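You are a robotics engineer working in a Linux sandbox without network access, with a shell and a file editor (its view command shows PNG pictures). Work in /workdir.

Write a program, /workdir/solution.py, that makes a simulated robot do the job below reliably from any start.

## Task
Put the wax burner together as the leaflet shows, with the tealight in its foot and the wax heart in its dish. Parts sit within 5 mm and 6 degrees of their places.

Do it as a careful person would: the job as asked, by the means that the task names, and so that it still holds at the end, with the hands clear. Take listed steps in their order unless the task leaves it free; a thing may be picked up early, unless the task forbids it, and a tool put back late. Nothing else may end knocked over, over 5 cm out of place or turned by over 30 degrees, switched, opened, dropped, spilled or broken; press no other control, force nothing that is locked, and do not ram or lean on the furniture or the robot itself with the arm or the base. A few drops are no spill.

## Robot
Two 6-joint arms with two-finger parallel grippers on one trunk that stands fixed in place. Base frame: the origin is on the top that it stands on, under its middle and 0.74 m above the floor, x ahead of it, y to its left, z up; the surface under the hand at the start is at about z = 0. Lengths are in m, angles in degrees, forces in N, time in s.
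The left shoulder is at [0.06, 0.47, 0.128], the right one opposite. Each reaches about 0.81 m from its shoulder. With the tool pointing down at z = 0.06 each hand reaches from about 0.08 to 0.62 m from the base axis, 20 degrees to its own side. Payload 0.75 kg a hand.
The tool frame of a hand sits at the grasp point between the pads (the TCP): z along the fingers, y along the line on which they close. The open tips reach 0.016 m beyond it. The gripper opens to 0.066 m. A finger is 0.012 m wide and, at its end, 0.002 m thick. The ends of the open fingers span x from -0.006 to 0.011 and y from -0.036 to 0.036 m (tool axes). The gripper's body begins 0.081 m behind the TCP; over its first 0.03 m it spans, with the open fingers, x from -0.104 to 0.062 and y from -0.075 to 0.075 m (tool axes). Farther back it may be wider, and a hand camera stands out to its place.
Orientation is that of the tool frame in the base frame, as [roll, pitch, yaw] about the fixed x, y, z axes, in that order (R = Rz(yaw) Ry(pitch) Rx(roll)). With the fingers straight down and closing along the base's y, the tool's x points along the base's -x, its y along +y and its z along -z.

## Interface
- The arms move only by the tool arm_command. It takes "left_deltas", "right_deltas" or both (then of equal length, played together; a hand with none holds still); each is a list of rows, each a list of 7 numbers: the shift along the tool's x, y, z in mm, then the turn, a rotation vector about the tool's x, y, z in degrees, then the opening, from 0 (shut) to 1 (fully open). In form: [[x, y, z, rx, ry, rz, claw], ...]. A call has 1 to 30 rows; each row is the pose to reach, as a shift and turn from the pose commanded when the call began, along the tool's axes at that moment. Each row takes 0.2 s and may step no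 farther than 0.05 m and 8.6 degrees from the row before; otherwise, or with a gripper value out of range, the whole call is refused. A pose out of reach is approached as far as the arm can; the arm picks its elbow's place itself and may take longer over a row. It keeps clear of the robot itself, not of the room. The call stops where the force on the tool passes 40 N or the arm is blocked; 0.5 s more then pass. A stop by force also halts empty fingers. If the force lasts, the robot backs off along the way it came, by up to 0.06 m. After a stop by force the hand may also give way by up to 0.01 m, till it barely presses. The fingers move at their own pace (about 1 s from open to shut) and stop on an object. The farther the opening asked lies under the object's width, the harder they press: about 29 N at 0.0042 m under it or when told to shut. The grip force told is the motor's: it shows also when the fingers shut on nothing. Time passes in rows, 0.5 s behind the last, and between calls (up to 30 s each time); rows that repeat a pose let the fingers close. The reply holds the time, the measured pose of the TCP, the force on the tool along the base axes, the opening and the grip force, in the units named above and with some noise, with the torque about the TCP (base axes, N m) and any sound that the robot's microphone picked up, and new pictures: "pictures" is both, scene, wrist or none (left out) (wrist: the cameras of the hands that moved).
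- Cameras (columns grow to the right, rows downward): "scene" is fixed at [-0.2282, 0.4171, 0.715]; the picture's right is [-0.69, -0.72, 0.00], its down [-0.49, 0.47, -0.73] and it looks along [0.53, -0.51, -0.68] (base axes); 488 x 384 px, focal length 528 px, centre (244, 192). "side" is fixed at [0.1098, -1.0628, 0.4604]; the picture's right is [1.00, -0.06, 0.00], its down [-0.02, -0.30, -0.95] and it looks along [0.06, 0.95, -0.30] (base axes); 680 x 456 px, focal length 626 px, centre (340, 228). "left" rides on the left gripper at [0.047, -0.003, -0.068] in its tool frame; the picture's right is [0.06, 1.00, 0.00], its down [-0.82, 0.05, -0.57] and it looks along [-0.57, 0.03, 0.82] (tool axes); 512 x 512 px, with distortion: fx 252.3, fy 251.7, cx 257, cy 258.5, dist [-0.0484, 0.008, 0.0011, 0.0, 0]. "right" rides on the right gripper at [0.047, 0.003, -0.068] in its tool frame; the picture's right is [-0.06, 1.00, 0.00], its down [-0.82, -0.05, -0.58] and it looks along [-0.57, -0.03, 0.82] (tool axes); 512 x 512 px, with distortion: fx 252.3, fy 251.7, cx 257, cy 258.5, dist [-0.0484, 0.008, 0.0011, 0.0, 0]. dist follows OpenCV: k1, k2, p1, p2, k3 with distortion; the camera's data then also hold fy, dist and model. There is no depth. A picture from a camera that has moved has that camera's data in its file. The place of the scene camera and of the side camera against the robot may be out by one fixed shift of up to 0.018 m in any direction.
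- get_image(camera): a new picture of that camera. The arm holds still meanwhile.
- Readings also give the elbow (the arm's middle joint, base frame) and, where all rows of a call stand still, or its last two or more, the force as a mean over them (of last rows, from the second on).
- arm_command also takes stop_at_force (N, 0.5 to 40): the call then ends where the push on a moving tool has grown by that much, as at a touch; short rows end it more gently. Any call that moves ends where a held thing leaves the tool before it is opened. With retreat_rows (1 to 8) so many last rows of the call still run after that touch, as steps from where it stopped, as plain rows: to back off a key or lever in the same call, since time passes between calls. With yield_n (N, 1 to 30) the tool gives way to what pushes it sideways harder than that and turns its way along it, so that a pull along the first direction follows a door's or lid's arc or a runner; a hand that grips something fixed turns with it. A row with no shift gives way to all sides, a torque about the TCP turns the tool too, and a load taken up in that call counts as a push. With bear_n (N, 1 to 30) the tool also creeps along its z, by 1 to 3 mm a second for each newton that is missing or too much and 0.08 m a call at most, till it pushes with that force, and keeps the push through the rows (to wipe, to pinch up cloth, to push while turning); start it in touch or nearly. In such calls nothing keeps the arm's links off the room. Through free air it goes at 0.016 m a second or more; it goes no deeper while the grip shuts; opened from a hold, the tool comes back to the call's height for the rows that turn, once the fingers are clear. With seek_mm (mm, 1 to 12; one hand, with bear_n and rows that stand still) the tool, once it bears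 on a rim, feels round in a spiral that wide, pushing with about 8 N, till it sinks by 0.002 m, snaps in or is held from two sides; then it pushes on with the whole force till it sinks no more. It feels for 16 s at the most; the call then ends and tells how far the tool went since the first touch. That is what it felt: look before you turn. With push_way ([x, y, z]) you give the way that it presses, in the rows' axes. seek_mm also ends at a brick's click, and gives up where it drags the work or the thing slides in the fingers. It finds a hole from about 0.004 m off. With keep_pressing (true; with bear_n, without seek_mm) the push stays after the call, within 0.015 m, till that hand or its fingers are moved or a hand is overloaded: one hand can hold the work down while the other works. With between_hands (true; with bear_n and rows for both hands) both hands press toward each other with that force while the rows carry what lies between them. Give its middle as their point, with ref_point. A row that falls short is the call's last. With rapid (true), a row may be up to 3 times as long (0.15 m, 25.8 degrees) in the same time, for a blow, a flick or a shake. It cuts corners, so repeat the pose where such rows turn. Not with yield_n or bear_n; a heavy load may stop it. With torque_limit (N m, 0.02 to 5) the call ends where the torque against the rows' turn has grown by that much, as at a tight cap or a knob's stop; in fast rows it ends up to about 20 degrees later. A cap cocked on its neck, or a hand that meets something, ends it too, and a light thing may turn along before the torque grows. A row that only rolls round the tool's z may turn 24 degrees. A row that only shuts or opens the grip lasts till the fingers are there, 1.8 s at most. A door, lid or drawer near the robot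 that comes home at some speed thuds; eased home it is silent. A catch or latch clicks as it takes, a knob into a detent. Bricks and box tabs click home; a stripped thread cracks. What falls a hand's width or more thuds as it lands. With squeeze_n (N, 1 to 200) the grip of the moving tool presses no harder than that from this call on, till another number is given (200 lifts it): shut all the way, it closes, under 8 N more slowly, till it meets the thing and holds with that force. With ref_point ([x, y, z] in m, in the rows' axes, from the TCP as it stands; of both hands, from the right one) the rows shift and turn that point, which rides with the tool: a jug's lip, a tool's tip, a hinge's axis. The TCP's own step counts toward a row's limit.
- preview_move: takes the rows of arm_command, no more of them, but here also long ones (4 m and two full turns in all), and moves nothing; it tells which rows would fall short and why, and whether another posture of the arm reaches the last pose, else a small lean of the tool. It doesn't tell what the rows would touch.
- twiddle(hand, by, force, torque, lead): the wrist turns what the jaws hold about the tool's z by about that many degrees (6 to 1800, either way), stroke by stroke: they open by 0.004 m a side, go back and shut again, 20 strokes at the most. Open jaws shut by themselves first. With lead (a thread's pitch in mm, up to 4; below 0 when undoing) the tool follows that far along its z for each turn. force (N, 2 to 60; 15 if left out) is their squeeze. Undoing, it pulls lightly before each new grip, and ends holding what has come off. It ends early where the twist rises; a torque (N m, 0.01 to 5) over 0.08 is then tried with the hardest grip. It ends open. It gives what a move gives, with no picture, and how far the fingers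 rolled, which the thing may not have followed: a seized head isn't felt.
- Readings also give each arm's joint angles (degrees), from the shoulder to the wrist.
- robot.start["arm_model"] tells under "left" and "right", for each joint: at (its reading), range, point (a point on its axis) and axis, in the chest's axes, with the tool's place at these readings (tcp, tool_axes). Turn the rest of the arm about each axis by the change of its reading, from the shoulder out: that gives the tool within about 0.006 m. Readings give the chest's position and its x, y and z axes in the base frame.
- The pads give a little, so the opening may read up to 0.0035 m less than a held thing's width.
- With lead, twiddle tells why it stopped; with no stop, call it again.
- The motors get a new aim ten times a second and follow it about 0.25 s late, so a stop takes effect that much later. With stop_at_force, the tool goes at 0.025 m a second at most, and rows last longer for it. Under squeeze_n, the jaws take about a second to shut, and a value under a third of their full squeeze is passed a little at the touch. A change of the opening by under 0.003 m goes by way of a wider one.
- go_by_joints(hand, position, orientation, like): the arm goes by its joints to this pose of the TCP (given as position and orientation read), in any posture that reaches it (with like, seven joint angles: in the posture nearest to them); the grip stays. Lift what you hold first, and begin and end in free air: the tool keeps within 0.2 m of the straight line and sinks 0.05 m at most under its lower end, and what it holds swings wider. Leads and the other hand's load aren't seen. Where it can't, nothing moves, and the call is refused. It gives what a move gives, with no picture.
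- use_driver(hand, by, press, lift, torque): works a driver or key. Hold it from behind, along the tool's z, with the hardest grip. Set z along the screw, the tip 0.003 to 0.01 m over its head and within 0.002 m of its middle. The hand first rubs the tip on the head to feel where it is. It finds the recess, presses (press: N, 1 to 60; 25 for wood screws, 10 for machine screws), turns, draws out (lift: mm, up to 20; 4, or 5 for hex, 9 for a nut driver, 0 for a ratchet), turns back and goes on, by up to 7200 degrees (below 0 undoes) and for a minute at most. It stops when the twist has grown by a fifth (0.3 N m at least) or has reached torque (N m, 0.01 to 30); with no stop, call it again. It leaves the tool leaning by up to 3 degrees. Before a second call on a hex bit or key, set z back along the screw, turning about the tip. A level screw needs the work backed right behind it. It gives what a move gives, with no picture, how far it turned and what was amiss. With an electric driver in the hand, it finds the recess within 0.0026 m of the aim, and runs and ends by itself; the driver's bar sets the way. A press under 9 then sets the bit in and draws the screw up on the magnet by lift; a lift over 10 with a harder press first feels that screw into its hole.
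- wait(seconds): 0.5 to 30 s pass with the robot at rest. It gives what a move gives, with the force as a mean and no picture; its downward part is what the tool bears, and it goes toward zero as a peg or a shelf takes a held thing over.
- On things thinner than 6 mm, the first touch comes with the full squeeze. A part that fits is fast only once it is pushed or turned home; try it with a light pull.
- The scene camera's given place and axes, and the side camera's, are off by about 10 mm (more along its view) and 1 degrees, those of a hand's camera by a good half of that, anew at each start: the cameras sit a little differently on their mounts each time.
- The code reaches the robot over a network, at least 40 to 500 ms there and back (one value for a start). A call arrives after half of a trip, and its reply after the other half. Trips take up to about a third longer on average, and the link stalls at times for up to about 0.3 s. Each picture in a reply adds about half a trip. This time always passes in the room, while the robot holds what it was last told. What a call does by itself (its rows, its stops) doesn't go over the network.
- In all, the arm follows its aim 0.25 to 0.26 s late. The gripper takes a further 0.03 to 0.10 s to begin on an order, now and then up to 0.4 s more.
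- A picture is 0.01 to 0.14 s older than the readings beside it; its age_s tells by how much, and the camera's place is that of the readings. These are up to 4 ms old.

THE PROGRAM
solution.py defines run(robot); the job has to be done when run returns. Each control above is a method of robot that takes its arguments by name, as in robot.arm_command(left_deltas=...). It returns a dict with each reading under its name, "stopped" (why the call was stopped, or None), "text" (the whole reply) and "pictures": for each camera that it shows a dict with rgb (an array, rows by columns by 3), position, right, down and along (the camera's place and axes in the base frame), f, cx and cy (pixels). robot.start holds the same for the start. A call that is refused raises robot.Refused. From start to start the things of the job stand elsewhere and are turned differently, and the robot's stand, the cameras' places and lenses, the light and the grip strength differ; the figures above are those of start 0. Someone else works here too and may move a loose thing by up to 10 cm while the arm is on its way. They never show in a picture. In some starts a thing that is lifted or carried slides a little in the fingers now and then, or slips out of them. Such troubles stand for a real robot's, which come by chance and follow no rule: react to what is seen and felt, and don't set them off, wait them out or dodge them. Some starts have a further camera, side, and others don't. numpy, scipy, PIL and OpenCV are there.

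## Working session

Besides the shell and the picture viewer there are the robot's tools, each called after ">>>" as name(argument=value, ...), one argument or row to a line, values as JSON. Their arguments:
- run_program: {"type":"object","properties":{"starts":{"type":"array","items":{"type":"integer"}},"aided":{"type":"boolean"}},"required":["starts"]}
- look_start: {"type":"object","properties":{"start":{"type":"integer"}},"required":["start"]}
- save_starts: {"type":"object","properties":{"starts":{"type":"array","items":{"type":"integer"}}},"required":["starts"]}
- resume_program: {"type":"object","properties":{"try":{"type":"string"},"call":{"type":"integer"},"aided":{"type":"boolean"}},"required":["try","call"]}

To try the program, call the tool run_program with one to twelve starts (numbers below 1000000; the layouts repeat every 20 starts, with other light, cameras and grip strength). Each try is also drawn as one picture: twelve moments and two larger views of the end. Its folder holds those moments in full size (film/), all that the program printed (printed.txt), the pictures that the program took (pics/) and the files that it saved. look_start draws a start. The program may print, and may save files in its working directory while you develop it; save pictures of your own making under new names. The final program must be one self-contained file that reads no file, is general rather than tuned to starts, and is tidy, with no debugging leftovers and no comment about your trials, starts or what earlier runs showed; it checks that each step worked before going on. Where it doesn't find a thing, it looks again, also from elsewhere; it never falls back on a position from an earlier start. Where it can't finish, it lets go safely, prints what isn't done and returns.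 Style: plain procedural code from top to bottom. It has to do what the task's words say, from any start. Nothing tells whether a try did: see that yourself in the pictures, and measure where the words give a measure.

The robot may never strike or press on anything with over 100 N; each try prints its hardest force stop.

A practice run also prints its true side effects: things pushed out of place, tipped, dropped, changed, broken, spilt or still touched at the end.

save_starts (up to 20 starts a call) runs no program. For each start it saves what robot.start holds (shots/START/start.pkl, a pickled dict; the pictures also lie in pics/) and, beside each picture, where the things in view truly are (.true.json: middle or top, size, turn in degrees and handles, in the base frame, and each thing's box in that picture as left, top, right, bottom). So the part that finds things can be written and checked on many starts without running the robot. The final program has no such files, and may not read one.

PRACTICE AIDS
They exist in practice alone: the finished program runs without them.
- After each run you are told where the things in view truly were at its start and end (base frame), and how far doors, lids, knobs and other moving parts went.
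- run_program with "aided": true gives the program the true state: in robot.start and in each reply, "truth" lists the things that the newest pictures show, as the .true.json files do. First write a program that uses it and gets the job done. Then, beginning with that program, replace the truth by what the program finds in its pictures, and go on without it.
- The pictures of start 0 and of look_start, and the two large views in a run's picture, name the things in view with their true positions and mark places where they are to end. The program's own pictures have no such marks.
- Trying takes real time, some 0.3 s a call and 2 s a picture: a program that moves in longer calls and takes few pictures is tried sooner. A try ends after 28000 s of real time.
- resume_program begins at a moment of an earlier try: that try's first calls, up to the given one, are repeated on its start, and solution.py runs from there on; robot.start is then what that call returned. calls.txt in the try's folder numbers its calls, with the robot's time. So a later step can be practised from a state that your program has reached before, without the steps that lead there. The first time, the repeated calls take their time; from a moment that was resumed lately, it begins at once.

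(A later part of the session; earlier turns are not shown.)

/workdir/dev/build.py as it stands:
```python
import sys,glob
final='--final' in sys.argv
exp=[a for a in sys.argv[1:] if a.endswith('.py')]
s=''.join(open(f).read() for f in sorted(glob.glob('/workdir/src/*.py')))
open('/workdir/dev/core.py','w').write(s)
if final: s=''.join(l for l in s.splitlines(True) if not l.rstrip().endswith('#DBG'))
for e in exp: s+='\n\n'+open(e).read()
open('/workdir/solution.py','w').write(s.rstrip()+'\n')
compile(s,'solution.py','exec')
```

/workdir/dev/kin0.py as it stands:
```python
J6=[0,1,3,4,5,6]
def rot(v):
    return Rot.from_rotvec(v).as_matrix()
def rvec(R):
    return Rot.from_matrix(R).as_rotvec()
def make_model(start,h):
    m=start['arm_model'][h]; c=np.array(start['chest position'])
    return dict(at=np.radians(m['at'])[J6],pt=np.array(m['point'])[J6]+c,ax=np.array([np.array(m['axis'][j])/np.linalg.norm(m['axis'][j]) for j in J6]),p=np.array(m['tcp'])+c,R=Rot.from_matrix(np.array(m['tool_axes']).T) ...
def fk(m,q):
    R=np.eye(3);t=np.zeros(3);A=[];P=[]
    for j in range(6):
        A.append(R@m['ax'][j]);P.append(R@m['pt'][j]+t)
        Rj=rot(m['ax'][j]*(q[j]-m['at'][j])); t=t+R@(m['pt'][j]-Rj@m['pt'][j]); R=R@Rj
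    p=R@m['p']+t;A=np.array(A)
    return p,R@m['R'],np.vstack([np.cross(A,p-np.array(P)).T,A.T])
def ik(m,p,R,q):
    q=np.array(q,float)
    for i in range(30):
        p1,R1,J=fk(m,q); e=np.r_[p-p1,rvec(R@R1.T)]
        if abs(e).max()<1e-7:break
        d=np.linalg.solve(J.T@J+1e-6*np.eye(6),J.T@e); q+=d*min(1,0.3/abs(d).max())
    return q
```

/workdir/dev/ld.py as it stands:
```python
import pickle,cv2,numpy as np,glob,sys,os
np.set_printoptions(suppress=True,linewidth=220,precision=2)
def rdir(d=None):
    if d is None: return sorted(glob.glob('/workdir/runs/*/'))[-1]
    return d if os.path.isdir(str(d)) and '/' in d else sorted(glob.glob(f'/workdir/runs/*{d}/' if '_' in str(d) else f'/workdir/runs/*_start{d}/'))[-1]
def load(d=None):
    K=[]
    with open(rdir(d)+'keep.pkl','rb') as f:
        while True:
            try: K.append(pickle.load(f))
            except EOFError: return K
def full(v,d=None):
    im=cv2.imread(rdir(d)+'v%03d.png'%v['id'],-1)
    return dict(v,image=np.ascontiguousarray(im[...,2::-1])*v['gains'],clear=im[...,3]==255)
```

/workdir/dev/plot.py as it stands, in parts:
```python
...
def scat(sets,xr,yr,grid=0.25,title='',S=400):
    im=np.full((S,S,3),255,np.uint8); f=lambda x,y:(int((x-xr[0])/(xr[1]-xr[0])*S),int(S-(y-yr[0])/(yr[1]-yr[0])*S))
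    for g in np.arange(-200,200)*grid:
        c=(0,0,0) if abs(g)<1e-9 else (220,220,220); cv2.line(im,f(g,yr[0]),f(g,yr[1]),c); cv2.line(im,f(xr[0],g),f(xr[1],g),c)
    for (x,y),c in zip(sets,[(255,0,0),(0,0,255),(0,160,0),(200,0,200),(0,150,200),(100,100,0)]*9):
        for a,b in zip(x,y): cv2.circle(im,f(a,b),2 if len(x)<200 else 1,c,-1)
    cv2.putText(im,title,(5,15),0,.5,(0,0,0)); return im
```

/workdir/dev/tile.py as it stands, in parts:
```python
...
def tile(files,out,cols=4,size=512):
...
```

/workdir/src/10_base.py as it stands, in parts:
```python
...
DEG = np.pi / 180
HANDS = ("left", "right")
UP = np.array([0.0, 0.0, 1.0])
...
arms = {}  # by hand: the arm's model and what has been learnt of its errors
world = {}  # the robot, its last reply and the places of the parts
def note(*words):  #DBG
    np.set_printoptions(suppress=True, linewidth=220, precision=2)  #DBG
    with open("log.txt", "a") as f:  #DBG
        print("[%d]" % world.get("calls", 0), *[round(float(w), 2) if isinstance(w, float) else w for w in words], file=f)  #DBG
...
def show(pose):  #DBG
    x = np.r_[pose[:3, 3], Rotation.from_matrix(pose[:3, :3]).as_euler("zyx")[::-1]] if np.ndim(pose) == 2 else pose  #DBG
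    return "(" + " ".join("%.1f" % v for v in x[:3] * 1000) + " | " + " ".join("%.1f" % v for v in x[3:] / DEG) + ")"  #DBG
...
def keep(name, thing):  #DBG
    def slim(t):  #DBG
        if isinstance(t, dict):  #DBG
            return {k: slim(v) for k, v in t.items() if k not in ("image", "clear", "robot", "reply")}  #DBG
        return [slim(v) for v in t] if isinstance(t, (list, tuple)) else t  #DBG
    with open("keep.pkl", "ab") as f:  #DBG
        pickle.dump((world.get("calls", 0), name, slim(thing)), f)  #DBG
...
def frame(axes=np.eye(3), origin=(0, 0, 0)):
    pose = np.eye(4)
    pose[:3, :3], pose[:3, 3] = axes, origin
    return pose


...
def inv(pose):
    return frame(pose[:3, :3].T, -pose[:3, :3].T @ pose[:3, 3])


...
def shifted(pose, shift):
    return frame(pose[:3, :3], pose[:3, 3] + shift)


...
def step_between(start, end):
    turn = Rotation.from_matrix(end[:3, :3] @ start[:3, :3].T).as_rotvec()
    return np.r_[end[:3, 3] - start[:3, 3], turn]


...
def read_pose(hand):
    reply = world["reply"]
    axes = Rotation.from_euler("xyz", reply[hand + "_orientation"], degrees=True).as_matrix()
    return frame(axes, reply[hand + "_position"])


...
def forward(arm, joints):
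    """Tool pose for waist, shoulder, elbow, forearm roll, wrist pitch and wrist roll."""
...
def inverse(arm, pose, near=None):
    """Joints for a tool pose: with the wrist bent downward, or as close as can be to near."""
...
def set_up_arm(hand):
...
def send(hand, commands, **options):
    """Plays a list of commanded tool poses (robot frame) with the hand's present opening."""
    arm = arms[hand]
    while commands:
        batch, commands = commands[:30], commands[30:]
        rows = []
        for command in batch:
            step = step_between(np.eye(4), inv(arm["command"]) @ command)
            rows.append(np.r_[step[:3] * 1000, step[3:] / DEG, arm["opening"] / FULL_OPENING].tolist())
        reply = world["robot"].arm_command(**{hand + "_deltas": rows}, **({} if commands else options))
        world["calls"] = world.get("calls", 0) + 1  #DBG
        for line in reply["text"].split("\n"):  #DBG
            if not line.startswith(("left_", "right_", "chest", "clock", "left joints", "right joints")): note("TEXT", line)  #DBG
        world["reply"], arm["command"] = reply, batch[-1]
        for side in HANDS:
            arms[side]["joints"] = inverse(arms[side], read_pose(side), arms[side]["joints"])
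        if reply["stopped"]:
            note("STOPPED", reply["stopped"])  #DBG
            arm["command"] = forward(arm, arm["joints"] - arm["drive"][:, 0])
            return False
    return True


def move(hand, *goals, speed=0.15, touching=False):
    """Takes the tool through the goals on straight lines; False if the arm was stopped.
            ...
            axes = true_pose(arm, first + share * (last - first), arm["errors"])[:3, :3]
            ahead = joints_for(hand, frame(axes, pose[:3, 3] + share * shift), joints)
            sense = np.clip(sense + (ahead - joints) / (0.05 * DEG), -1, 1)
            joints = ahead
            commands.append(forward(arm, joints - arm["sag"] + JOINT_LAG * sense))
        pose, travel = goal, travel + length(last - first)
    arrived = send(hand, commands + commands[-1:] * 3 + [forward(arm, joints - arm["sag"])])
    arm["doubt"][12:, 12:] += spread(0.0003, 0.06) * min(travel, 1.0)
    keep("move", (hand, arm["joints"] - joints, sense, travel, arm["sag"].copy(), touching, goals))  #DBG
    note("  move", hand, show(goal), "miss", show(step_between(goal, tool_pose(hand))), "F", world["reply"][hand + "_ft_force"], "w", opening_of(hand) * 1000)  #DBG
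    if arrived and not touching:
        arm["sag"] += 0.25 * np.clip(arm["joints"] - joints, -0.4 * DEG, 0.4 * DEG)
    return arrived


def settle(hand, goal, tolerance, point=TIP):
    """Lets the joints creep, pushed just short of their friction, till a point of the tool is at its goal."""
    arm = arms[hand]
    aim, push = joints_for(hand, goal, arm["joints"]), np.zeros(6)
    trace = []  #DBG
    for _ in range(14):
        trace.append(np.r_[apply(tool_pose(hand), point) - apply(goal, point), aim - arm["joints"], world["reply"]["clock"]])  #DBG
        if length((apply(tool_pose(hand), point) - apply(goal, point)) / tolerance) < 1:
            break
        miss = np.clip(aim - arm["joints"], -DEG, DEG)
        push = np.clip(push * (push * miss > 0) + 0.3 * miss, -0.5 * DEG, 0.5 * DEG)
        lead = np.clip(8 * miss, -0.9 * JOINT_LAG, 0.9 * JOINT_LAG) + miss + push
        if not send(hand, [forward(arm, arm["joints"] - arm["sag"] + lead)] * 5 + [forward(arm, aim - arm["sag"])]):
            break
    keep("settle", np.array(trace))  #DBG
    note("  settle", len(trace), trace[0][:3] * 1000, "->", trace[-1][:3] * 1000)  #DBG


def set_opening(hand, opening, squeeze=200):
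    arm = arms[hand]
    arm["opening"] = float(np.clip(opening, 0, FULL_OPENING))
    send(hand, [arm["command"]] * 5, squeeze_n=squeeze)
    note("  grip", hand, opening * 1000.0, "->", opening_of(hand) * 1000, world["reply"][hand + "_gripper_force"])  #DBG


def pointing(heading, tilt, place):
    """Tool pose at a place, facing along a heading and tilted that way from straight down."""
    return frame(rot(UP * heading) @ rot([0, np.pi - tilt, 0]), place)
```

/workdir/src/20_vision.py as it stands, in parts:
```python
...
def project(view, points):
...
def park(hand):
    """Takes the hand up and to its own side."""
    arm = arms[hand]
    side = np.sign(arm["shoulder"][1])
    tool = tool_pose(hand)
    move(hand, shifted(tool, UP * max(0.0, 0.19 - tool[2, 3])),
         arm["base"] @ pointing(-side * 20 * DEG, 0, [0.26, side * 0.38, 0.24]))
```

```bash
cd /workdir; sed -i 's/arm\["drive"\]\[:, 0\]/arm["sag"]/' src/10_base.py; tail -12 runs/008_start18/log.txt; grep -h settle runs/008*/log.txt; grep -h TEXT runs/008*/log.txt | cut -c1-200| sort | uniq -c | head; grep kit runs/008_start11/log.txt
```

```text
[14]   kit left [347] [0.74] tool moved (-0.4 0.3 -0.1 | -0.1 -0.2 0.0)
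[15]   move left (-147.3 193.3 240.0 | 180.0 0.0 -178.0) miss (0.9 -0.6 0.2 | -0.0 -0.5 -0.0) F [0.3, -1.6, 1.0] w 66.1
[16]   kit left [199] [0.76] tool moved (-1.1 -0.6 0.2 | -0.1 0.2 -0.0)
[17]   move left (-16.7 208.7 250.0 | 180.0 0.0 -178.0) miss (-0.1 -0.1 -1.7 | 0.2 0.2 -0.3) F [1.0, -1.5, 0.8] w 66.1
[18]   kit left [270] [0.97] tool moved (0.5 -0.2 -0.1 | 0.1 -0.1 0.1)
[19]   move left (-11.1 368.6 220.0 | -176.2 -9.3 -157.7) miss (-0.2 -1.3 0.7 | -0.5 0.1 0.0) F [0.1, -1.3, 0.4] w 66.1
[20]   kit left [138] [0.87] tool moved (0.3 0.2 0.1 | -0.1 0.1 0.0)
[21] TEXT the left upper arm leant on something, up to 47 N
[21] TEXT hardest press of base, trunk or arm so far: 47 N
[21] TEXT stops so far: 1
[21] TEXT stopped in row 17 (left hand): the arm was blocked (upper arm on something outside); the commanded pose is now the measured one
[21] STOPPED stopped in row 17 (left hand): the arm was blocked (upper arm on something outside); the commanded pose is now the measured one
[27]   settle 8 [ 0.88  1.77 -3.51] -> [ 0.19 -0.13  0.29]
[35]   settle 8 [ 1.73 -0.68 -0.76] -> [-0.11  0.13  0.15]
[49]   settle 14 [ 0.64 -0.47  1.76] -> [ 0.5   0.57 -0.04]
[31]   settle 12 [-0.88  0.37 -2.42] -> [0.18 0.   0.41]
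[46]   settle 14 [ 1.37  1.28 -1.34] -> [ 0.98  0.12 -0.31]
[60]   settle 14 [ 1.42 -0.08  1.29] -> [ 0.51 -0.52  0.  ]
[26]   settle 8 [ 0.97  3.13 -3.95] -> [-0.08 -0.03 -0.15]
[41]   settle 14 [ 2.11  1.54 -2.78] -> [-0.05  0.56 -0.64]
[50]   settle 10 [1.2  0.31 0.98] -> [-0.05 -0.25 -0.25]
[24]   settle 5 [-0.92  1.27 -2.65] -> [-0.09 -0.14 -0.36]
[33]   settle 9 [ 0.7  -0.6   0.21] -> [ 0.25 -0.13  0.02]
[47]   settle 14 [ 1.   -0.73  1.63] -> [0.76 0.3  0.42]
[33]   settle 14 [ 0.71  0.39 -1.7 ] -> [0.08 0.06 0.18]
[41]   settle 8 [-0.31 -0.65 -0.24] -> [0.13 0.17 0.45]
[44]   settle 4 [ 0.88 -0.44  2.07] -> [-0.07  0.04 -0.62]
      1 [21] TEXT hardest press of base, trunk or arm so far: 47 N
      1 [21] TEXT stopped in row 17 (left hand): the arm was blocked (upper arm on something outside); the commanded pose is now the measured one
      1 [21] TEXT stops so far: 1
      1 [21] TEXT the left upper arm leant on something, up to 47 N
[7] spot kit 0.86 [280.  20.   0.]
[7]   kit left [383] [0.89] tool moved (1.1 22.3 1.9 | -4.2 1.5 -0.4)
[9]   kit left [267] [0.72] tool moved (-1.0 0.7 0.4 | -0.3 0.2 -0.1)
[11]   kit left [324] [0.77] tool moved (0.3 0.6 -0.3 | -0.1 0.0 0.0)
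[13]   kit left [270] [0.81] tool moved (0.3 0.5 -0.4 | 0.0 0.1 -0.0)
[15]   kit left [341] [0.97] tool moved (-0.1 0.2 -0.0 | 0.0 -0.1 -0.0)
[17]   kit left [230] [0.93] tool moved (0.5 -0.3 0.2 | 0.0 -0.0 0.0)
[19]   kit left [200] [0.82] tool moved (-0.3 -0.0 0.1 | 0.0 0.1 -0.1)
[63] spot kit 0.78 [272.  -4.   0.]
[63]   kit right [298] [0.89] tool moved (2.3 2.0 -0.3 | -1.1 0.6 0.1)
[65]   kit right [271] [0.79] tool moved (0.1 0.1 -0.3 | -0.2 0.0 0.1)
[67]   kit right [342] [0.77] tool moved (-0.1 0.5 -0.2 | 0.1 -0.2 0.0)
[69]   kit right [225] [0.86] tool moved (0.1 0.0 0.2 | 0.1 0.0 0.0)
[71]   kit right [264] [0.96] tool moved (-0.1 -0.2 0.1 | -0.0 -0.1 -0.0)
[73]   kit right [144] [0.94] tool moved (0.3 0.0 -0.2 | -0.0 0.0 0.0)
[75]   kit right [139] [0.8] tool moved (-0.1 0.0 0.0 | 0.0 0.1 -0.0)
```

View /workdir/runs/008_start18/film.png

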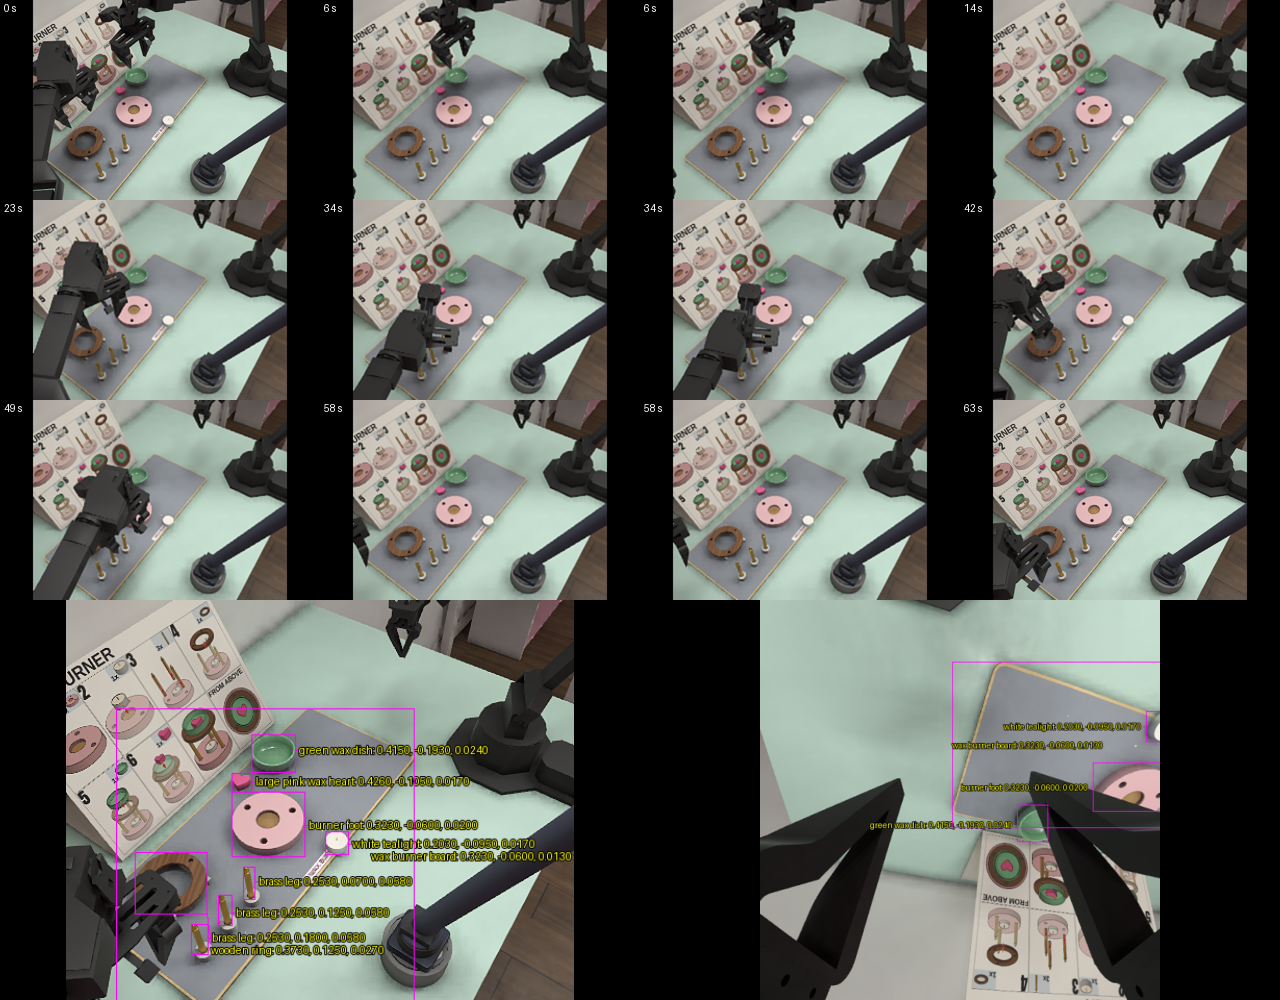

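```bash
cd /workdir && head -12 runs/008_start18/log.txt; tail -3 runs/008_start18/calls.txt | cut -c1-600; ls runs/008_start18/film; cd dev; python3 - <<'E'
from ld import *; from core import *
K=load('008_start18')
for c,n,t in K:
    if n=='view': print(c,t[0]['hand'],t[1]['joints']/DEG)
K=load('008_start11')
for c,n,t in K:
    if n=='settle' and c>40: print(np.c_[t[:,:3]*1000,t[:,3:9]/DEG,t[:,9]])
E
```

```text
[1]   move left (260.0 380.0 240.0 | 180.0 0.0 -160.0) miss (-2.1 -0.7 0.5 | -0.4 -0.3 0.1) F [0.5, -0.5, 1.3] w 66.1
[2] mount left (-0.8 -8.0 -3.9 | -0.0 0.0 0.0) (0.3 7.8 5.9 | -0.2 0.1 -0.3) [0.99]
[4]   move right (260.0 -380.0 240.0 | -180.0 0.0 160.0) miss (-0.7 -1.7 0.3 | 0.5 -0.1 0.2) F [-0.2, 1.4, 1.0] w 65.9
[5] mount right (-6.9 2.1 2.6 | -0.0 0.0 0.0) (7.4 -2.2 -5.5 | 0.6 0.2 0.1) [0.99]
[6]   move left (250.0 120.0 250.0 | 180.0 0.0 -160.0) miss (-0.1 1.0 -2.6 | 0.5 0.0 -0.1) F [0.1, 0.0, -0.7] w 66.1
[7] spot kit 0.41 [324. -56.   0.]
[8]   move left (300.0 60.0 250.0 | 180.0 0.0 -160.0) miss (-0.1 -0.9 -0.4 | 0.0 0.1 -0.2) F [-0.2, -0.2, 1.0] w 66.1
[9] spot kit 0.85 [324. -68.   0.]
[9] gains left [0.99 1.   1.01]
[9]   kit left [338] [0.88] tool moved (-1.4 -5.3 -0.4 | 1.5 0.6 1.2)
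[9] left located True [ 0.32 -0.06  0.  ]
[11]   move left (-97.4 191.5 170.0 | 162.2 9.2 -116.5) miss (1.4 0.5 0.7 | 0.1 -0.2 0.0) F [-0.1, -0.5, -0.3] w 66.1
19 58.3 s arm_command
20 58.6 s get_image
21 63.0 s arm_command
00_0s.png
01_6s.png
02_6s.png
03_14s.png
04_23s.png
05_34s.png
06_34s.png
07_42s.png
08_49s.png
09_58s.png
10_58s.png
11_63s.png
2 left [ -24.35 -105.8   102.39   -0.27   92.98   -4.47]
5 right [  23.57 -105.66  102.34    0.38   92.99    3.39]
7 left [-61.56 -70.83  65.06   0.24  96.25 -41.44]
9 left [-59.69 -52.41  37.17  -0.07 105.32 -39.51]
12 left [-65.42 -86.96 101.48   1.96  53.95  -5.17]
14 left [-47.71 -68.36  77.03  -4.41  76.92  54.17]
16 left [-71.96 -79.88  77.79   0.32  90.28 -70.74]
18 left [-52.9  -70.33  64.23  -0.12  94.66 -51.51]
20 left [-31.54 -84.72  87.78  -2.58  95.01 -10.37]
[[  1.37   1.28  -1.34  -0.06  -0.28   0.26  -0.32  -0.41   0.27  79.6 ]
 [ -0.06  -1.14  -0.78  -0.08  -0.25   0.23   0.36   0.    -0.39  81.4 ]
 [  1.07   0.38  -1.31  -0.01  -0.23   0.13  -0.26  -0.11   0.03  83.1 ]
 [ -0.24  -0.67  -1.13   0.    -0.2    0.1    0.1    0.03   0.03  84.9 ]
 [  0.54   1.68  -2.12  -0.02  -0.16  -0.08  -0.23  -0.16  -0.    86.7 ]
 [  0.78   0.82  -1.69  -0.04  -0.15  -0.07  -0.18   0.01   0.07  88.4 ]
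 [  0.02   0.54  -0.85  -0.02  -0.07  -0.02   0.03  -0.07  -0.24  90.2 ]
 [  0.16  -1.12  -0.2   -0.01  -0.09   0.06   0.13   0.2   -0.36  91.9 ]
 [  0.1   -0.78  -0.21  -0.02  -0.05  -0.     0.07   0.18   0.04  93.7 ]
 [  0.97   1.03  -0.21  -0.    -0.06   0.08  -0.28  -0.22  -0.15  95.5 ]
 [  0.08   0.88  -0.35  -0.06  -0.    -0.01   0.04  -0.15  -0.01  97.2 ]
 [  0.35  -1.63   2.01   0.02   0.05   0.23   0.06   0.08  -0.22  99.  ]
 [  0.8    0.88  -0.14  -0.14  -0.05   0.09   0.08  -0.2   -0.12 100.7 ]
 [  0.98   0.12  -0.31  -0.17  -0.03  -0.02   0.16   0.11  -0.17 102.5 ]]
[[  1.42  -0.08   1.29  -0.21  -0.12   0.45   0.19  -0.38  -0.16 104.3 ]
 [  1.03  -0.68   0.48  -0.1   -0.09   0.19   0.03   0.01   0.17 106.  ]
 [  1.08  -0.52  -0.02  -0.1   -0.07   0.07   0.03   0.14  -0.1  107.8 ]
 [ -0.51   1.78  -1.84   0.12  -0.08  -0.14  -0.38  -0.24   0.43 109.5 ]
 [ -0.01  -1.02   0.86   0.06  -0.05   0.22  -0.07  -0.07   0.18 111.3 ]
 [ -0.21  -0.48   0.1   -0.01  -0.03   0.06   0.14   0.02  -0.1  113.  ]
 [ -0.48   0.48  -0.14   0.01  -0.02   0.06   0.05  -0.21  -0.04 114.8 ]
 [  1.88   0.38   0.1   -0.26  -0.03   0.05   0.17   0.05  -0.43 116.6 ]
 [  0.18   1.07  -0.31   0.06  -0.01  -0.    -0.29  -0.21   0.12 118.3 ]
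 [  0.42   0.44  -0.25  -0.04  -0.03   0.01  -0.03  -0.06  -0.12 120.1 ]
 [  1.14   0.55  -0.17  -0.08  -0.    -0.03  -0.17   0.02   0.22 121.8 ]
 [  0.27   0.54   0.06  -0.05  -0.05   0.13   0.05  -0.23  -0.28 123.7 ]
 [  0.68  -0.82   0.01  -0.06  -0.    -0.06   0.08   0.32  -0.26 125.5 ]
 [  0.51  -0.52   0.    -0.06  -0.01  -0.02   0.1    0.19  -0.28 127.2 ]]
```

```bash
cd /workdir
sed -i 's/\[0.26, side \* 0.38, 0.24\]/[0.31, side * 0.36, 0.24]/' src/20_vision.py
cat > dev/exp7.py <<'E'
def run(robot):
    world.update(robot=robot,reply=robot.start)
    for h in HANDS: set_up_arm(h)
    park('right'); h='left'; arm=arms[h]
    move(h,pointing(-62*DEG,20*DEG,[0.27,0.03,0.15])); world['reply']=robot.wait(seconds=20)
    q0=inverse(arm,arm['command'])
    def seq(name,ds,n=1,**k):
        D=[]
        for d in ds:
            send(h,[forward(arm,q0+d*DEG)]*n,**k)
            D.append(np.r_[d,(arm['joints']-q0)/DEG,world['reply']['clock']])
        keep(name,np.array(D))
    E=np.eye(6)
    seq('tiny',[E[5]*.01*(i%2) for i in range(16)])
    seq('roll',[E[5]*1*(i%2) for i in range(16)])
    seq('sh',[E[1]*.2*(i%2) for i in range(17)])
    tri=np.r_[0:16,16:-16:-1,-16:1]
    for j,s in((0,.04),(2,.06),(4,.05)): seq('j%d'%j,[E[j]*s*t for t in tri])
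E
python3 dev/build.py dev/exp7.py
```

```text
(no output)
```

>>> run_program(
  starts=[11],
  aided=true,
)

```text
start 11: the program ran to its end; ended at 219 s after 248 calls; force stops 0; side effects: none; picture: runs/009_start11/film.png
truly, at the start (base frame, m): white tealight middle [0.136, 0.165, 0.014], turned -27.0 degrees; brass leg middle [0.203, 0.12, 0.058], turned -90.0 degrees; brass leg middle [0.203, 0.175, 0.058], turned -90.0 degrees; brass leg middle [0.203, 0.23, 0.058], turned -90.0 degrees; wooden ring middle [0.323, 0.175, 0.027], turned -60.0 degrees; green wax dish middle [0.338, -0.253, 0.024], turned 34.0 degrees; large pink wax heart middle [0.156, -0.155, 0.017], turned 180.0 degrees; burner foot middle [0.273, -0.01, 0.02], turned -90.0 degrees; wax burner board middle [0.273, -0.01, 0.013], turned -90.0 degrees; wax burner leaflet middle [0.527, 0.046, 0.133], turned -92.0 degrees
truly, at the end (base frame, m): white tealight middle [0.136, 0.165, 0.014], turned -27.0 degrees; brass leg middle [0.203, 0.12, 0.058], turned -90.0 degrees; brass leg middle [0.203, 0.175, 0.058], turned -90.0 degrees; brass leg middle [0.203, 0.23, 0.058], turned -90.0 degrees; wooden ring middle [0.323, 0.175, 0.027], turned -60.0 degrees; green wax dish middle [0.338, -0.253, 0.024], turned 34.0 degrees; large pink wax heart middle [0.156, -0.155, 0.017], turned 180.0 degrees; burner foot middle [0.273, -0.01, 0.02], turned -90.0 degrees; wax burner board middle [0.273, -0.01, 0.013], turned -90.0 degrees; wax burner leaflet middle [0.527, 0.046, 0.133], turned -92.0 degrees
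```

```bash
cd /workdir/dev; python3 - <<'E'
from ld import *; from plot import *
K={n:t for c,n,t in load('11')}
for n in('tiny','roll','sh'): print(n); print(K[n][:,6:12].T)
tile([scat([(K['j%d'%j][a:b,j],K['j%d'%j][a:b,6+j]) for a,b in((0,17),(17,49),(49,99))]+[(K['j%d'%j][:,j],K['j%d'%j][:,9])],(-1,1),(-1,1),.1,'j%d'%j,500) for j in(0,2,4)],'../tmp/t.png',3,500)
E
```

```text
tiny
[[-0.15 -0.16 -0.16 -0.16 -0.16 -0.16 -0.15 -0.16 -0.16 -0.16 -0.16 -0.16 -0.15 -0.17 -0.17 -0.21]
 [ 0.38  0.37  0.37  0.37  0.37  0.39  0.39  0.41  0.36  0.35  0.35  0.35  0.33  0.33  0.33  0.33]
 [-0.25 -0.23 -0.23 -0.23 -0.23 -0.26 -0.27 -0.31 -0.19 -0.2  -0.2  -0.2  -0.18 -0.16 -0.16 -0.16]
 [ 0.62  0.62  0.62  0.62  0.62  0.63  0.62  0.62  0.63  0.63  0.63  0.63  0.63  0.64  0.64  0.77]
 [ 0.4   0.4   0.4   0.4   0.4   0.41  0.41  0.44  0.27  0.29  0.29  0.29  0.28  0.26  0.26  0.27]
 [-0.48 -0.49 -0.49 -0.49 -0.49 -0.5  -0.48 -0.49 -0.5  -0.5  -0.5  -0.5  -0.49 -0.51 -0.51 -0.63]]
roll
[[-0.21 -0.16 -0.17 -0.17 -0.14 -0.11 -0.16 -0.14 -0.14 -0.17 -0.15 -0.17 -0.13 -0.1  -0.11 -0.11]
 [ 0.33  0.38  0.31  0.29  0.31  0.32  0.36  0.34  0.32  0.34  0.32  0.33  0.34  0.32  0.3   0.37]
 [-0.16 -0.17 -0.1  -0.04 -0.06 -0.11 -0.15 -0.16 -0.06 -0.1  -0.05 -0.08 -0.12 -0.09 -0.04 -0.17]
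 [ 0.77  0.4   0.55  0.64  0.3   0.37  0.48  0.33  0.48  0.56  0.48  0.68  0.61  0.49  0.57  0.54]
 [ 0.27  0.1   0.31  0.17  0.27  0.3   0.12  0.42 -0.04  0.09  0.06  0.07  0.3   0.18  0.26  0.11]
 [-0.63  0.76 -0.27  0.62  0.17  0.54 -0.05  0.91 -0.03  0.28 -0.03  0.21 -0.18  0.77 -0.04  0.64]]
sh
[[-0.14 -0.12 -0.12 -0.12 -0.12 -0.12 -0.12 -0.12 -0.12 -0.12 -0.12 -0.12 -0.12 -0.12 -0.13 -0.12 -0.12]
 [ 0.37  0.35  0.37  0.37  0.37  0.35  0.35  0.35  0.34  0.37  0.37  0.38  0.35  0.39  0.37  0.36  0.36]
 [-0.16 -0.14 -0.16 -0.15 -0.16 -0.12 -0.12 -0.12 -0.08 -0.16 -0.16 -0.14 -0.11 -0.17 -0.12 -0.1  -0.1 ]
 [ 0.59  0.54  0.55  0.55  0.54  0.54  0.54  0.54  0.54  0.54  0.54  0.54  0.54  0.54  0.54  0.54  0.54]
 [ 0.13  0.12  0.13  0.11  0.21  0.2   0.2   0.2   0.18  0.21  0.21  0.19  0.18  0.2   0.17  0.17  0.17]
 [-0.08 -0.22 -0.23 -0.23 -0.22 -0.22 -0.22 -0.22 -0.22 -0.22 -0.22 -0.22 -0.23 -0.22 -0.23 -0.23 -0.23]]
```

View /workdir/tmp/t.png

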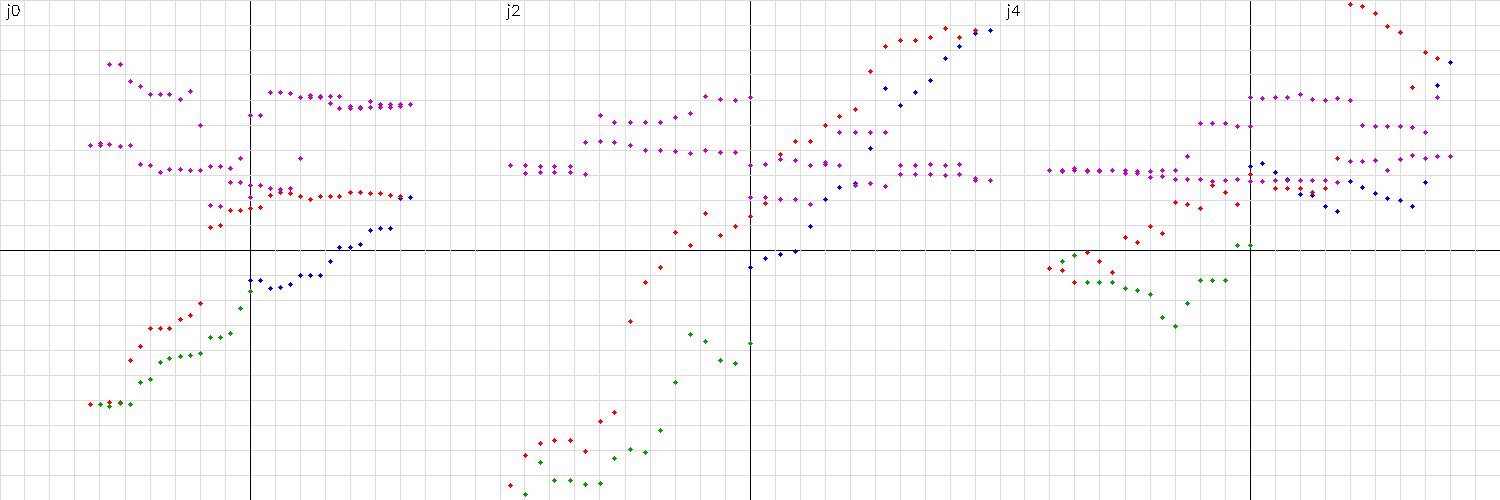

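```bash
cd /workdir/dev; cat exp3.py | head -30; cat ../runs/008_start11/pics/009_left.json; sed -n 1,32p kinfit2.py
```

```text
def run(robot):
    begin(robot)
    T={t['name']:np.array(t['centre']) for t in robot.start['truth']}
    F=T['wooden ring']-[0.05,0.185,0.027]
    M={h:make_model(robot.start,h) for h in('left','right')}
    C={h:[pose(h)[0],DOWN] for h in M}
    D=[]
    def go(h,p1,R1,claw=1,pic=True,tag=''):
        p0,R0=C[h]; p1=np.array(p1); w=rvec(R1@R0.T)
        n=int(max(1,np.ceil(np.linalg.norm(p1-p0)/0.03),np.ceil(np.degrees(np.linalg.norm(w))/7)))
        P=[(p0+(p1-p0)*s,rot(w*s)@R0) for s in np.linspace(0,1,n+1)[1:]]
        P+=P[-1:]*2
        rows=[list(R0.T@(p-p0)*1000)+list(np.degrees(rvec(R0.T@R)))+[claw] for p,R in P]
        r=cmd(h,rows,**(dict(pictures='wrist') if pic else {})); D.append(dict(h=h,c0=C[h],c=[p1,R1],r=r,tag=tag)); C[h]=[p1,R1]
    def nat(h,p,tilt,yaw=0,roll=0):
        d=np.array(p)-M[h]['pt'][1]
        return Rz(np.degrees(np.arctan2(d[1],d[0])))@Ry(-tilt)@Rx(roll)@Rz(yaw)@DOWN
    def ok(h,p,R): return np.linalg.norm(np.array(p)-R[:,2]*0.2-M[h]['pt'][1])<0.585
    park={'left':[0.25,0.36,0.22],'right':[0.25,-0.36,0.22]}
    for h in M: go(h,park[h],nat(h,park[h],0),tag='park')
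    rng=np.random.default_rng(1)
    for h,sg in(('left',1),('right',-1)):
        for c in (0.75,0.5,0.3,0.15,0,1): go(h,*C[h],claw=c,tag='claw')
        k=0
        while k<20:
            if k<14: p=F+[rng.uniform(-.06,.04),sg*rng.uniform(-.03,.07),rng.uniform(.10,.22)]
            else: p=F+[rng.uniform(-.08,.06),sg*rng.uniform(.12,.25),rng.uniform(.16,.25)]
            if k in(0,13): p[2]=0.2
            if h=='left' and p[1]-F[1]>0.03: p[2]=max(p[2],0.14)
            R=nat(h,p,rng.uniform(-10,28),rng.uniform(-50,50),rng.uniform(-10,10))
from vis0 import *
exec(open('/workdir/dev/kin0.py').read())
from scipy.optimize import least_squares
np.set_printoptions(suppress=True,linewidth=200,precision=2)
V=pickle.load(open('/workdir/tmp/ba.pkl','rb'))
def grav(m,q):
    p,R,J=fk(m,q); w=p-R[:,2]*0.12
    Jw=J[:3]+np.cross(J[3:].T,w-p).T
    return -Jw[2]
for s in(0,1,2,18):
    dd=pickle.load(open(f'/workdir/runs/004_start{s}/data.pkl','rb'))
    for h in('left','right'):
        m=make_model(dd['start'],h); vs=[v for v in V if v['s']==s and v['h']==h]
        qs=[np.radians(v['q'])[J6] for v in vs]
        def F(q): p,R,_=fk(m,q); return frame(R,p-dd['F'])
        X=[np.linalg.inv(F(q))@v['T0'] for q,v in zip(qs,vs)]
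        X0=frame(Rot.from_matrix([x[:3,:3] for x in X]).mean().as_matrix(),np.mean([x[:3,3] for x in X],0))
        if s==0: print('mount',X0[:3,3]*1000,'sd',np.std([x[:3,3] for x in X],0)*1000,np.degrees(np.std([rvec(X0[:3,:3].T@x[:3,:3]) for x in X],0)))
        qs=[ik(m,(v['T0']@np.linalg.inv(X0))[:3,3]+dd['F'],(v['T0']@np.linalg.inv(X0))[:3,:3],q) for q,v in zip(qs,vs)]
        gs=[grav(m,q) for q in qs]; ds=[np.zeros(6)]
        for a,b in zip(qs,qs[1:]): ds.append(np.clip(ds[-1]+(b-a)/0.01,-1,1))
        for mode in range(4):
            def res(x,prior=True):
                r=[]
                for q,g,d,v in list(zip(qs,gs,ds,vs))[1:]:
                    T=frame(rot(x[21:24]*(mode>2)),x[18:21]*(mode>0))@F(q+x[:6]+(mode>1)*x[12:18]*g)@nudge(X0,x[6:12])
                    r.append(np.r_[(T[:3,3]-v['T'][:3,3])*1000,rvec(T[:3,:3]@v['T'][:3,:3].T)*200])
                return np.r_[np.ravel(r),x*10] if prior else np.array(r)
            x=least_squares(res,np.zeros(30),max_nfev=6).x; r=res(x,0)
            if mode==0: r0=res(x*0,0); print(s,h,'raw',r0.mean(0)/[1,1,1,3.49,3.49,3.49],r0.std(0)/[1,1,1,3.49,3.49,3.49])
            print('  ',mode,'rms',r.std(0)/[1,1,1,3.49,3.49,3.49],end='\n' if mode==3 else '')
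        print('     off',np.degrees(x[:6]),'mnt',x[6:9]*1000,np.degrees(x[9:12]),'sag',np.degrees(x[13:17]),'base',x[18:21]*1000,np.degrees(x[21:24]))cat: ../runs/008_start11/pics/009_left.json: No such file or directory
```

```bash
cd /workdir/dev; ls ../runs/008_start11/pics | head -14 | tr '\n' ' '; python3 - <<'E'
from ld import *; from core import *
np.set_printoptions(precision=4)
dd=pickle.load(open('/workdir/runs/004_start0/data.pkl','rb'))
world['reply']=dd['start']; set_up_arm('left'); arm=arms['left']
X0=None
for d in dd['D'][:20]:
    if d['h']!='left': continue
    r=world['reply']=d['r']; p=r['pictures']['left']
    if X0 is None: print({k:v for k,v in p.items() if k!='rgb'}); print({k:v for k,v in r.items() if k.startswith('left')})
    cam=frame(Rotation.from_matrix(np.array([p[k] for k in('right','down','along')]).T).as_matrix(),p['position'])
    X=inv(read_pose('left'))@cam
    if X0 is None: X0=X
    tool=cam@inv(X0)
    np.set_printoptions(precision=2)
    print(d['tag'],step_between(tool,read_pose('left'))*np.r_[[1000]*3,[1/DEG]*3],inverse(arm,tool)/DEG,r['left_joint angles'])
E
```

```text
000_left.json 000_left.png 000_right.json 000_right.png 000_scene.json 000_scene.png 000_side.json 000_side.png 003_left.json 003_left.png 007_right.json 007_right.png 010_left.json 010_left.png {'position': array([0.2099, 0.3801, 0.2921]), 'right': array([0.4472, 0.8945, 0.0015]), 'down': array([ 0.7376, -0.3697,  0.565 ]), 'along': array([ 0.5059, -0.2515, -0.8251]), 'f': 252.3, 'cx': 257.0, 'cy': 258.5, 'fy': 251.7, 'dist': array([-0.0484,  0.008 ,  0.0011,  0.    ,  0.    ]), 'model': 'radial', 'age_s': 0.043}
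{'left_position': [0.2517, 0.3594, 0.2238], 'left_orientation': [180.0, -0.7, 150.0], 'left_ft_force': [1.6, -1.4, 1.3], 'left_mean force': [1.88, -1.24, 1.37], 'left_wrist_torque': [0.09, 0.08, 0.02], 'left_gripper_width': 0.0661, 'left_gripper_force': 0.0, 'left_joint angles': [30.0, -25.7, 0.0, 115.8, 0.0, 90.6, -0.1], 'left_elbow': [-0.0068, 0.5061, 0.425], "left joints allow a turn about the tool's z of": [170.0, -170.0]}
park [ 0.  0.  0. -0.  0.  0.] [ -29.94 -104.45  104.58    0.     90.57    0.06] [30.0, -25.7, 0.0, 115.8, 0.0, 90.6, -0.1]
claw [ 0.    0.08 -0.09  0.04 -0.03  0.04] [ -29.89 -104.53  104.7    -0.15   90.53    0.15] [29.9, -25.8, 0.0, 115.9, 0.1, 90.6, -0.1]
claw [ 0.04  0.47 -0.09  0.07 -0.03  0.03] [ -29.91 -104.52  104.73   -0.08   90.38    0.12] [29.9, -25.8, 0.0, 116.0, 0.0, 90.4, -0.1]
claw [ 0.07  0.37 -0.07 -0.01 -0.    0.03] [ -29.89 -104.54  104.77   -0.09   90.38    0.13] [29.9, -25.8, 0.0, 116.0, 0.1, 90.4, -0.1]
claw [ 0.09  0.36 -0.05 -0.01 -0.02  0.02] [ -29.9  -104.54  104.78   -0.1    90.4     0.12] [29.9, -25.8, 0.0, 116.0, 0.1, 90.5, -0.1]
claw [ 0.1   0.4  -0.03  0.06  0.01  0.04] [ -30.04 -104.55  104.78   -0.04   90.43   -0.  ] [30.0, -25.8, 0.0, 116.0, 0.0, 90.5, 0.0]
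claw [-0.19  0.3   0.11  0.04 -0.04  0.07] [ -29.89 -104.6   104.85    0.05   90.47    0.18] [29.9, -25.8, 0.0, 116.0, -0.1, 90.6, -0.2]
view [ 0.    0.09 -0.33 -0.03 -0.03  0.1 ] [-59.73 -83.38  93.65  -2.2   55.06  21.02] [59.7, -4.6, 0.0, 104.9, 2.1, 55.1, -21.0]
view [-0.36  0.3   0.14  0.01 -0.04  0.08] [-61.11 -45.49  42.58   0.87 102.87 -25.22] [61.1, 33.2, 0.0, 53.8, -0.9, 102.9, 25.2]
view [ 0.03  0.04  0.13  0.01 -0.02  0.  ] [-63.06 -67.99  83.45  -2.05  69.18  38.5 ] [63.0, 10.8, 0.0, 94.6, 2.0, 69.2, -38.5]
view [ 0.23  0.22  0.   -0.    0.02  0.  ] [-72.26 -57.34  58.05   9.59  90.1   -2.47] [72.2, 21.4, 0.0, 69.3, -9.6, 90.1, 2.4]
view [ 0.48  0.51  0.    0.03 -0.05  0.03] [-61.12 -57.39  62.9    9.38  85.71  29.19] [61.1, 21.3, 0.0, 74.2, -9.4, 85.7, -29.2]
view [ 0.11  0.37 -0.07  0.02 -0.02  0.06] [-69.22 -63.06  72.4   10.25  64.06 -18.97] [69.2, 15.7, 0.0, 83.6, -10.3, 64.1, 19.0]
view [-0.04  0.33 -0.28  0.01  0.04  0.04] [-71.8  -57.97  65.12   6.71  91.44 -16.81] [71.8, 20.8, 0.0, 76.4, -6.7, 91.5, 16.8]
view [ 0.14  0.61  0.18  0.04 -0.02  0.01] [-66.16 -58.57  59.49   5.61  82.5   -4.08] [66.1, 20.2, 0.0, 70.7, -5.6, 82.6, 4.0]
view [ 0.4   0.19 -0.21  0.03 -0.01 -0.  ] [-69.56 -79.14  91.17   8.34  60.15  23.26] [69.5, -0.3, 0.0, 102.4, -8.4, 60.1, -23.3]
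view [ 0.07 -0.39  0.03  0.06  0.02  0.07] [-68.93 -69.41  75.05  -0.36  62.81 -36.94] [69.0, 9.4, 0.0, 86.1, 0.4, 62.9, 37.0]
view [-0.07 -0.04  0.21  0.06  0.02  0.09] [-66.6  -63.67  70.8   -5.2   66.7  -29.48] [66.6, 15.2, 0.0, 81.9, 5.2, 66.8, 29.5]
view [ 0.13  0.24 -0.4  -0.07 -0.03  0.02] [-66.17 -79.72  90.89  -0.41  53.83  35.62] [66.2, -0.9, 0.0, 102.1, 0.4, 53.8, -35.6]
```

```bash
cd /workdir/dev; python3 - <<'E'
from ld import *; from core import *
for s in (0,1):
  dd=pickle.load(open(f'/workdir/runs/004_start{s}/data.pkl','rb'))
  for h in HANDS:
    world['reply']=dd['start']; set_up_arm(h); arm=arms[h]
    ref=None
    for d in dd['D']:
        if d['h']!=h or d['tag'] not in('park','claw'): continue
        r=world['reply']=d['r']; p=r['pictures'][h]
        cam=frame(Rotation.from_matrix(np.array([p[k] for k in('right','down','along')]).T).as_matrix(),p['position'])
        g=cv2.GaussianBlur(p['rgb'].mean(2).astype(np.float32),(0,0),1.5)[20:190,60:450]
        if ref is None:
            ref=g; dirn=cam[:3,:3]@[0,-.6,1]; X=cam[:3,3]-dirn*cam[2,3]/dirn[2]; p0=project(dict(camera=cam,lens=arm['lens']),X); q0=project(dict(camera=read_pose(h)@arm['mount'],lens=arm['lens']),X); continue
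        W=cv2.findTransformECC(ref,g,np.eye(2,3,dtype=np.float32),cv2.MOTION_TRANSLATION)[1]
        print(s,h,'seen',W[:,2],'picture pose',project(dict(camera=cam,lens=arm['lens']),X)-p0,'reading',project(dict(camera=read_pose(h)@arm['mount'],lens=arm['lens']),X)-q0,r[h+'_joint angles'])
E
```

```text
0 left seen [0.88 0.62] picture pose [0.85 0.53] reading [0.61 0.55] [29.9, -25.8, 0.0, 115.9, 0.1, 90.6, -0.1]
0 left seen [ 0.13 -0.09] picture pose [ 0.49 -0.46] reading [-0.24 -0.24] [29.9, -25.8, 0.0, 116.0, 0.0, 90.4, -0.1]
0 left seen [0.21 0.11] picture pose [ 0.49 -0.2 ] reading [ 0.19 -0.11] [29.9, -25.8, 0.0, 116.0, 0.1, 90.4, -0.1]
0 left seen [0.3  0.33] picture pose [0.58 0.02] reading [ 0.23 -0.01] [29.9, -25.8, 0.0, 116.0, 0.1, 90.5, -0.1]
0 left seen [0.38 0.66] picture pose [0.69 0.34] reading [0.13 0.59] [30.0, -25.8, 0.0, 116.0, 0.0, 90.5, 0.0]
0 left seen [-0.51  1.22] picture pose [-0.6   0.96] reading [-0.96  1.21] [29.9, -25.8, 0.0, 116.0, -0.1, 90.6, -0.2]
0 right seen [-1.39  3.25] picture pose [-0.8   3.99] reading [-0.56  4.16] [29.6, -26.1, 0.0, 116.2, 0.2, 90.4, -0.9]
0 right seen [-0.31  3.47] picture pose [0.4  4.01] reading [0.11 4.16] [29.9, -26.1, 0.0, 116.2, -0.1, 90.4, -0.6]
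0 right seen [-1.22  3.44] picture pose [-0.36  4.05] reading [-0.49  4.18] [29.8, -26.1, 0.0, 116.2, 0.1, 90.4, -0.7]
0 right seen [-1.17  3.37] picture pose [-0.4   3.79] reading [-0.19  3.69] [29.5, -26.1, 0.0, 116.2, 0.2, 90.4, -1.0]
0 right seen [-0.24  3.81] picture pose [0.52 4.2 ] reading [0.51 4.26] [29.8, -26.1, 0.0, 116.2, -0.1, 90.4, -0.8]
0 right seen [-1.56  3.33] picture pose [-0.94  4.11] reading [-0.86  3.94] [29.7, -26.1, 0.0, 116.2, 0.2, 90.4, -0.9]
1 left seen [-0.69  0.31] picture pose [-0.52  0.4 ] reading [-0.65  0.41] [30.0, -25.9, 0.0, 116.5, 0.0, 90.1, -0.2]
1 left seen [0.28 0.64] picture pose [0.44 0.48] reading [0.43 0.68] [29.9, -25.9, 0.0, 116.6, 0.2, 90.0, -0.3]
1 left seen [-0.36  0.59] picture pose [-0.21  0.42] reading [-0.24  0.51] [30.0, -26.0, 0.0, 116.6, 0.1, 90.0, -0.3]
1 left seen [-0.89 -0.41] picture pose [-0.29 -0.69] reading [-0.47 -0.37] [30.1, -26.0, 0.0, 116.6, 0.0, 89.9, -0.2]
1 left seen [-0.62  0.88] picture pose [-0.23  0.69] reading [-0.45  0.65] [30.1, -26.0, 0.0, 116.6, 0.0, 90.0, -0.2]
1 left seen [-0.2   0.91] picture pose [0.09 0.56] reading [-0.31  0.7 ] [30.1, -26.0, 0.0, 116.6, 0.0, 90.0, -0.2]
1 right seen [-1.15  3.18] picture pose [-0.37  3.59] reading [-0.54  3.59] [29.8, -26.1, 0.0, 116.1, 0.3, 90.6, -0.4]
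1 right seen [-0.47  3.17] picture pose [0.22 3.57] reading [0.06 3.57] [29.8, -26.1, 0.0, 116.2, 0.2, 90.5, -0.4]
1 right seen [-1.2   3.04] picture pose [-0.47  3.5 ] reading [-0.56  3.17] [29.8, -26.1, 0.0, 116.2, 0.3, 90.5, -0.4]
1 right seen [-0.31  2.16] picture pose [0.34 2.4 ] reading [0.06 2.37] [29.8, -26.1, 0.0, 116.2, 0.2, 90.4, -0.4]
1 right seen [-0.98  2.14] picture pose [-0.4   2.46] reading [-0.67  2.46] [29.8, -26.1, 0.0, 116.2, 0.3, 90.4, -0.4]
1 right seen [-0.4  2.5] picture pose [0.3  2.78] reading [0.06 2.62] [29.8, -26.2, 0.0, 116.2, 0.2, 90.4, -0.4]
```

```bash
cd /workdir
python3 - <<'E'
s=open('src/10_base.py').read()
a=s.index('def settle'); b=s.index('def set_opening')
s=s[:a]+s[b:]
s=s.replace('touching, goals))','touching, goals, joints))')
open('src/10_base.py','w').write(s)
E
cat > dev/exp8.py <<'E'
def run(robot):
    world.update(robot=robot,reply=robot.start)
    for h in HANDS: set_up_arm(h)
    park('right'); h='left'; arm=arms[h]; park(h)
    C=arm['command']
    r=robot.go_by_joints(hand=h,position=C[:3,3].tolist(),orientation=Rotation.from_matrix(C[:3,:3]).as_euler('xyz',degrees=True).tolist(),like=world['reply'][h+'_joint angles'])
    note(show(C),r['text']); rs=np.random.RandomState(0)
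    for k in range(12):
        P=pointing(rs.uniform(-90,-30)*DEG,rs.uniform(5,35)*DEG,[rs.uniform(.2,.3),rs.uniform(.03,.2),rs.uniform(.16,.2)])
        move(h,P,touching=True)
        for j in range(2):
            move(h,shifted(P,-UP*.008),speed=.02,touching=True)
            if j==0: move(h,P,speed=.02,touching=True)
E
python3 dev/build.py dev/exp8.py
```

```text
(no output)
```

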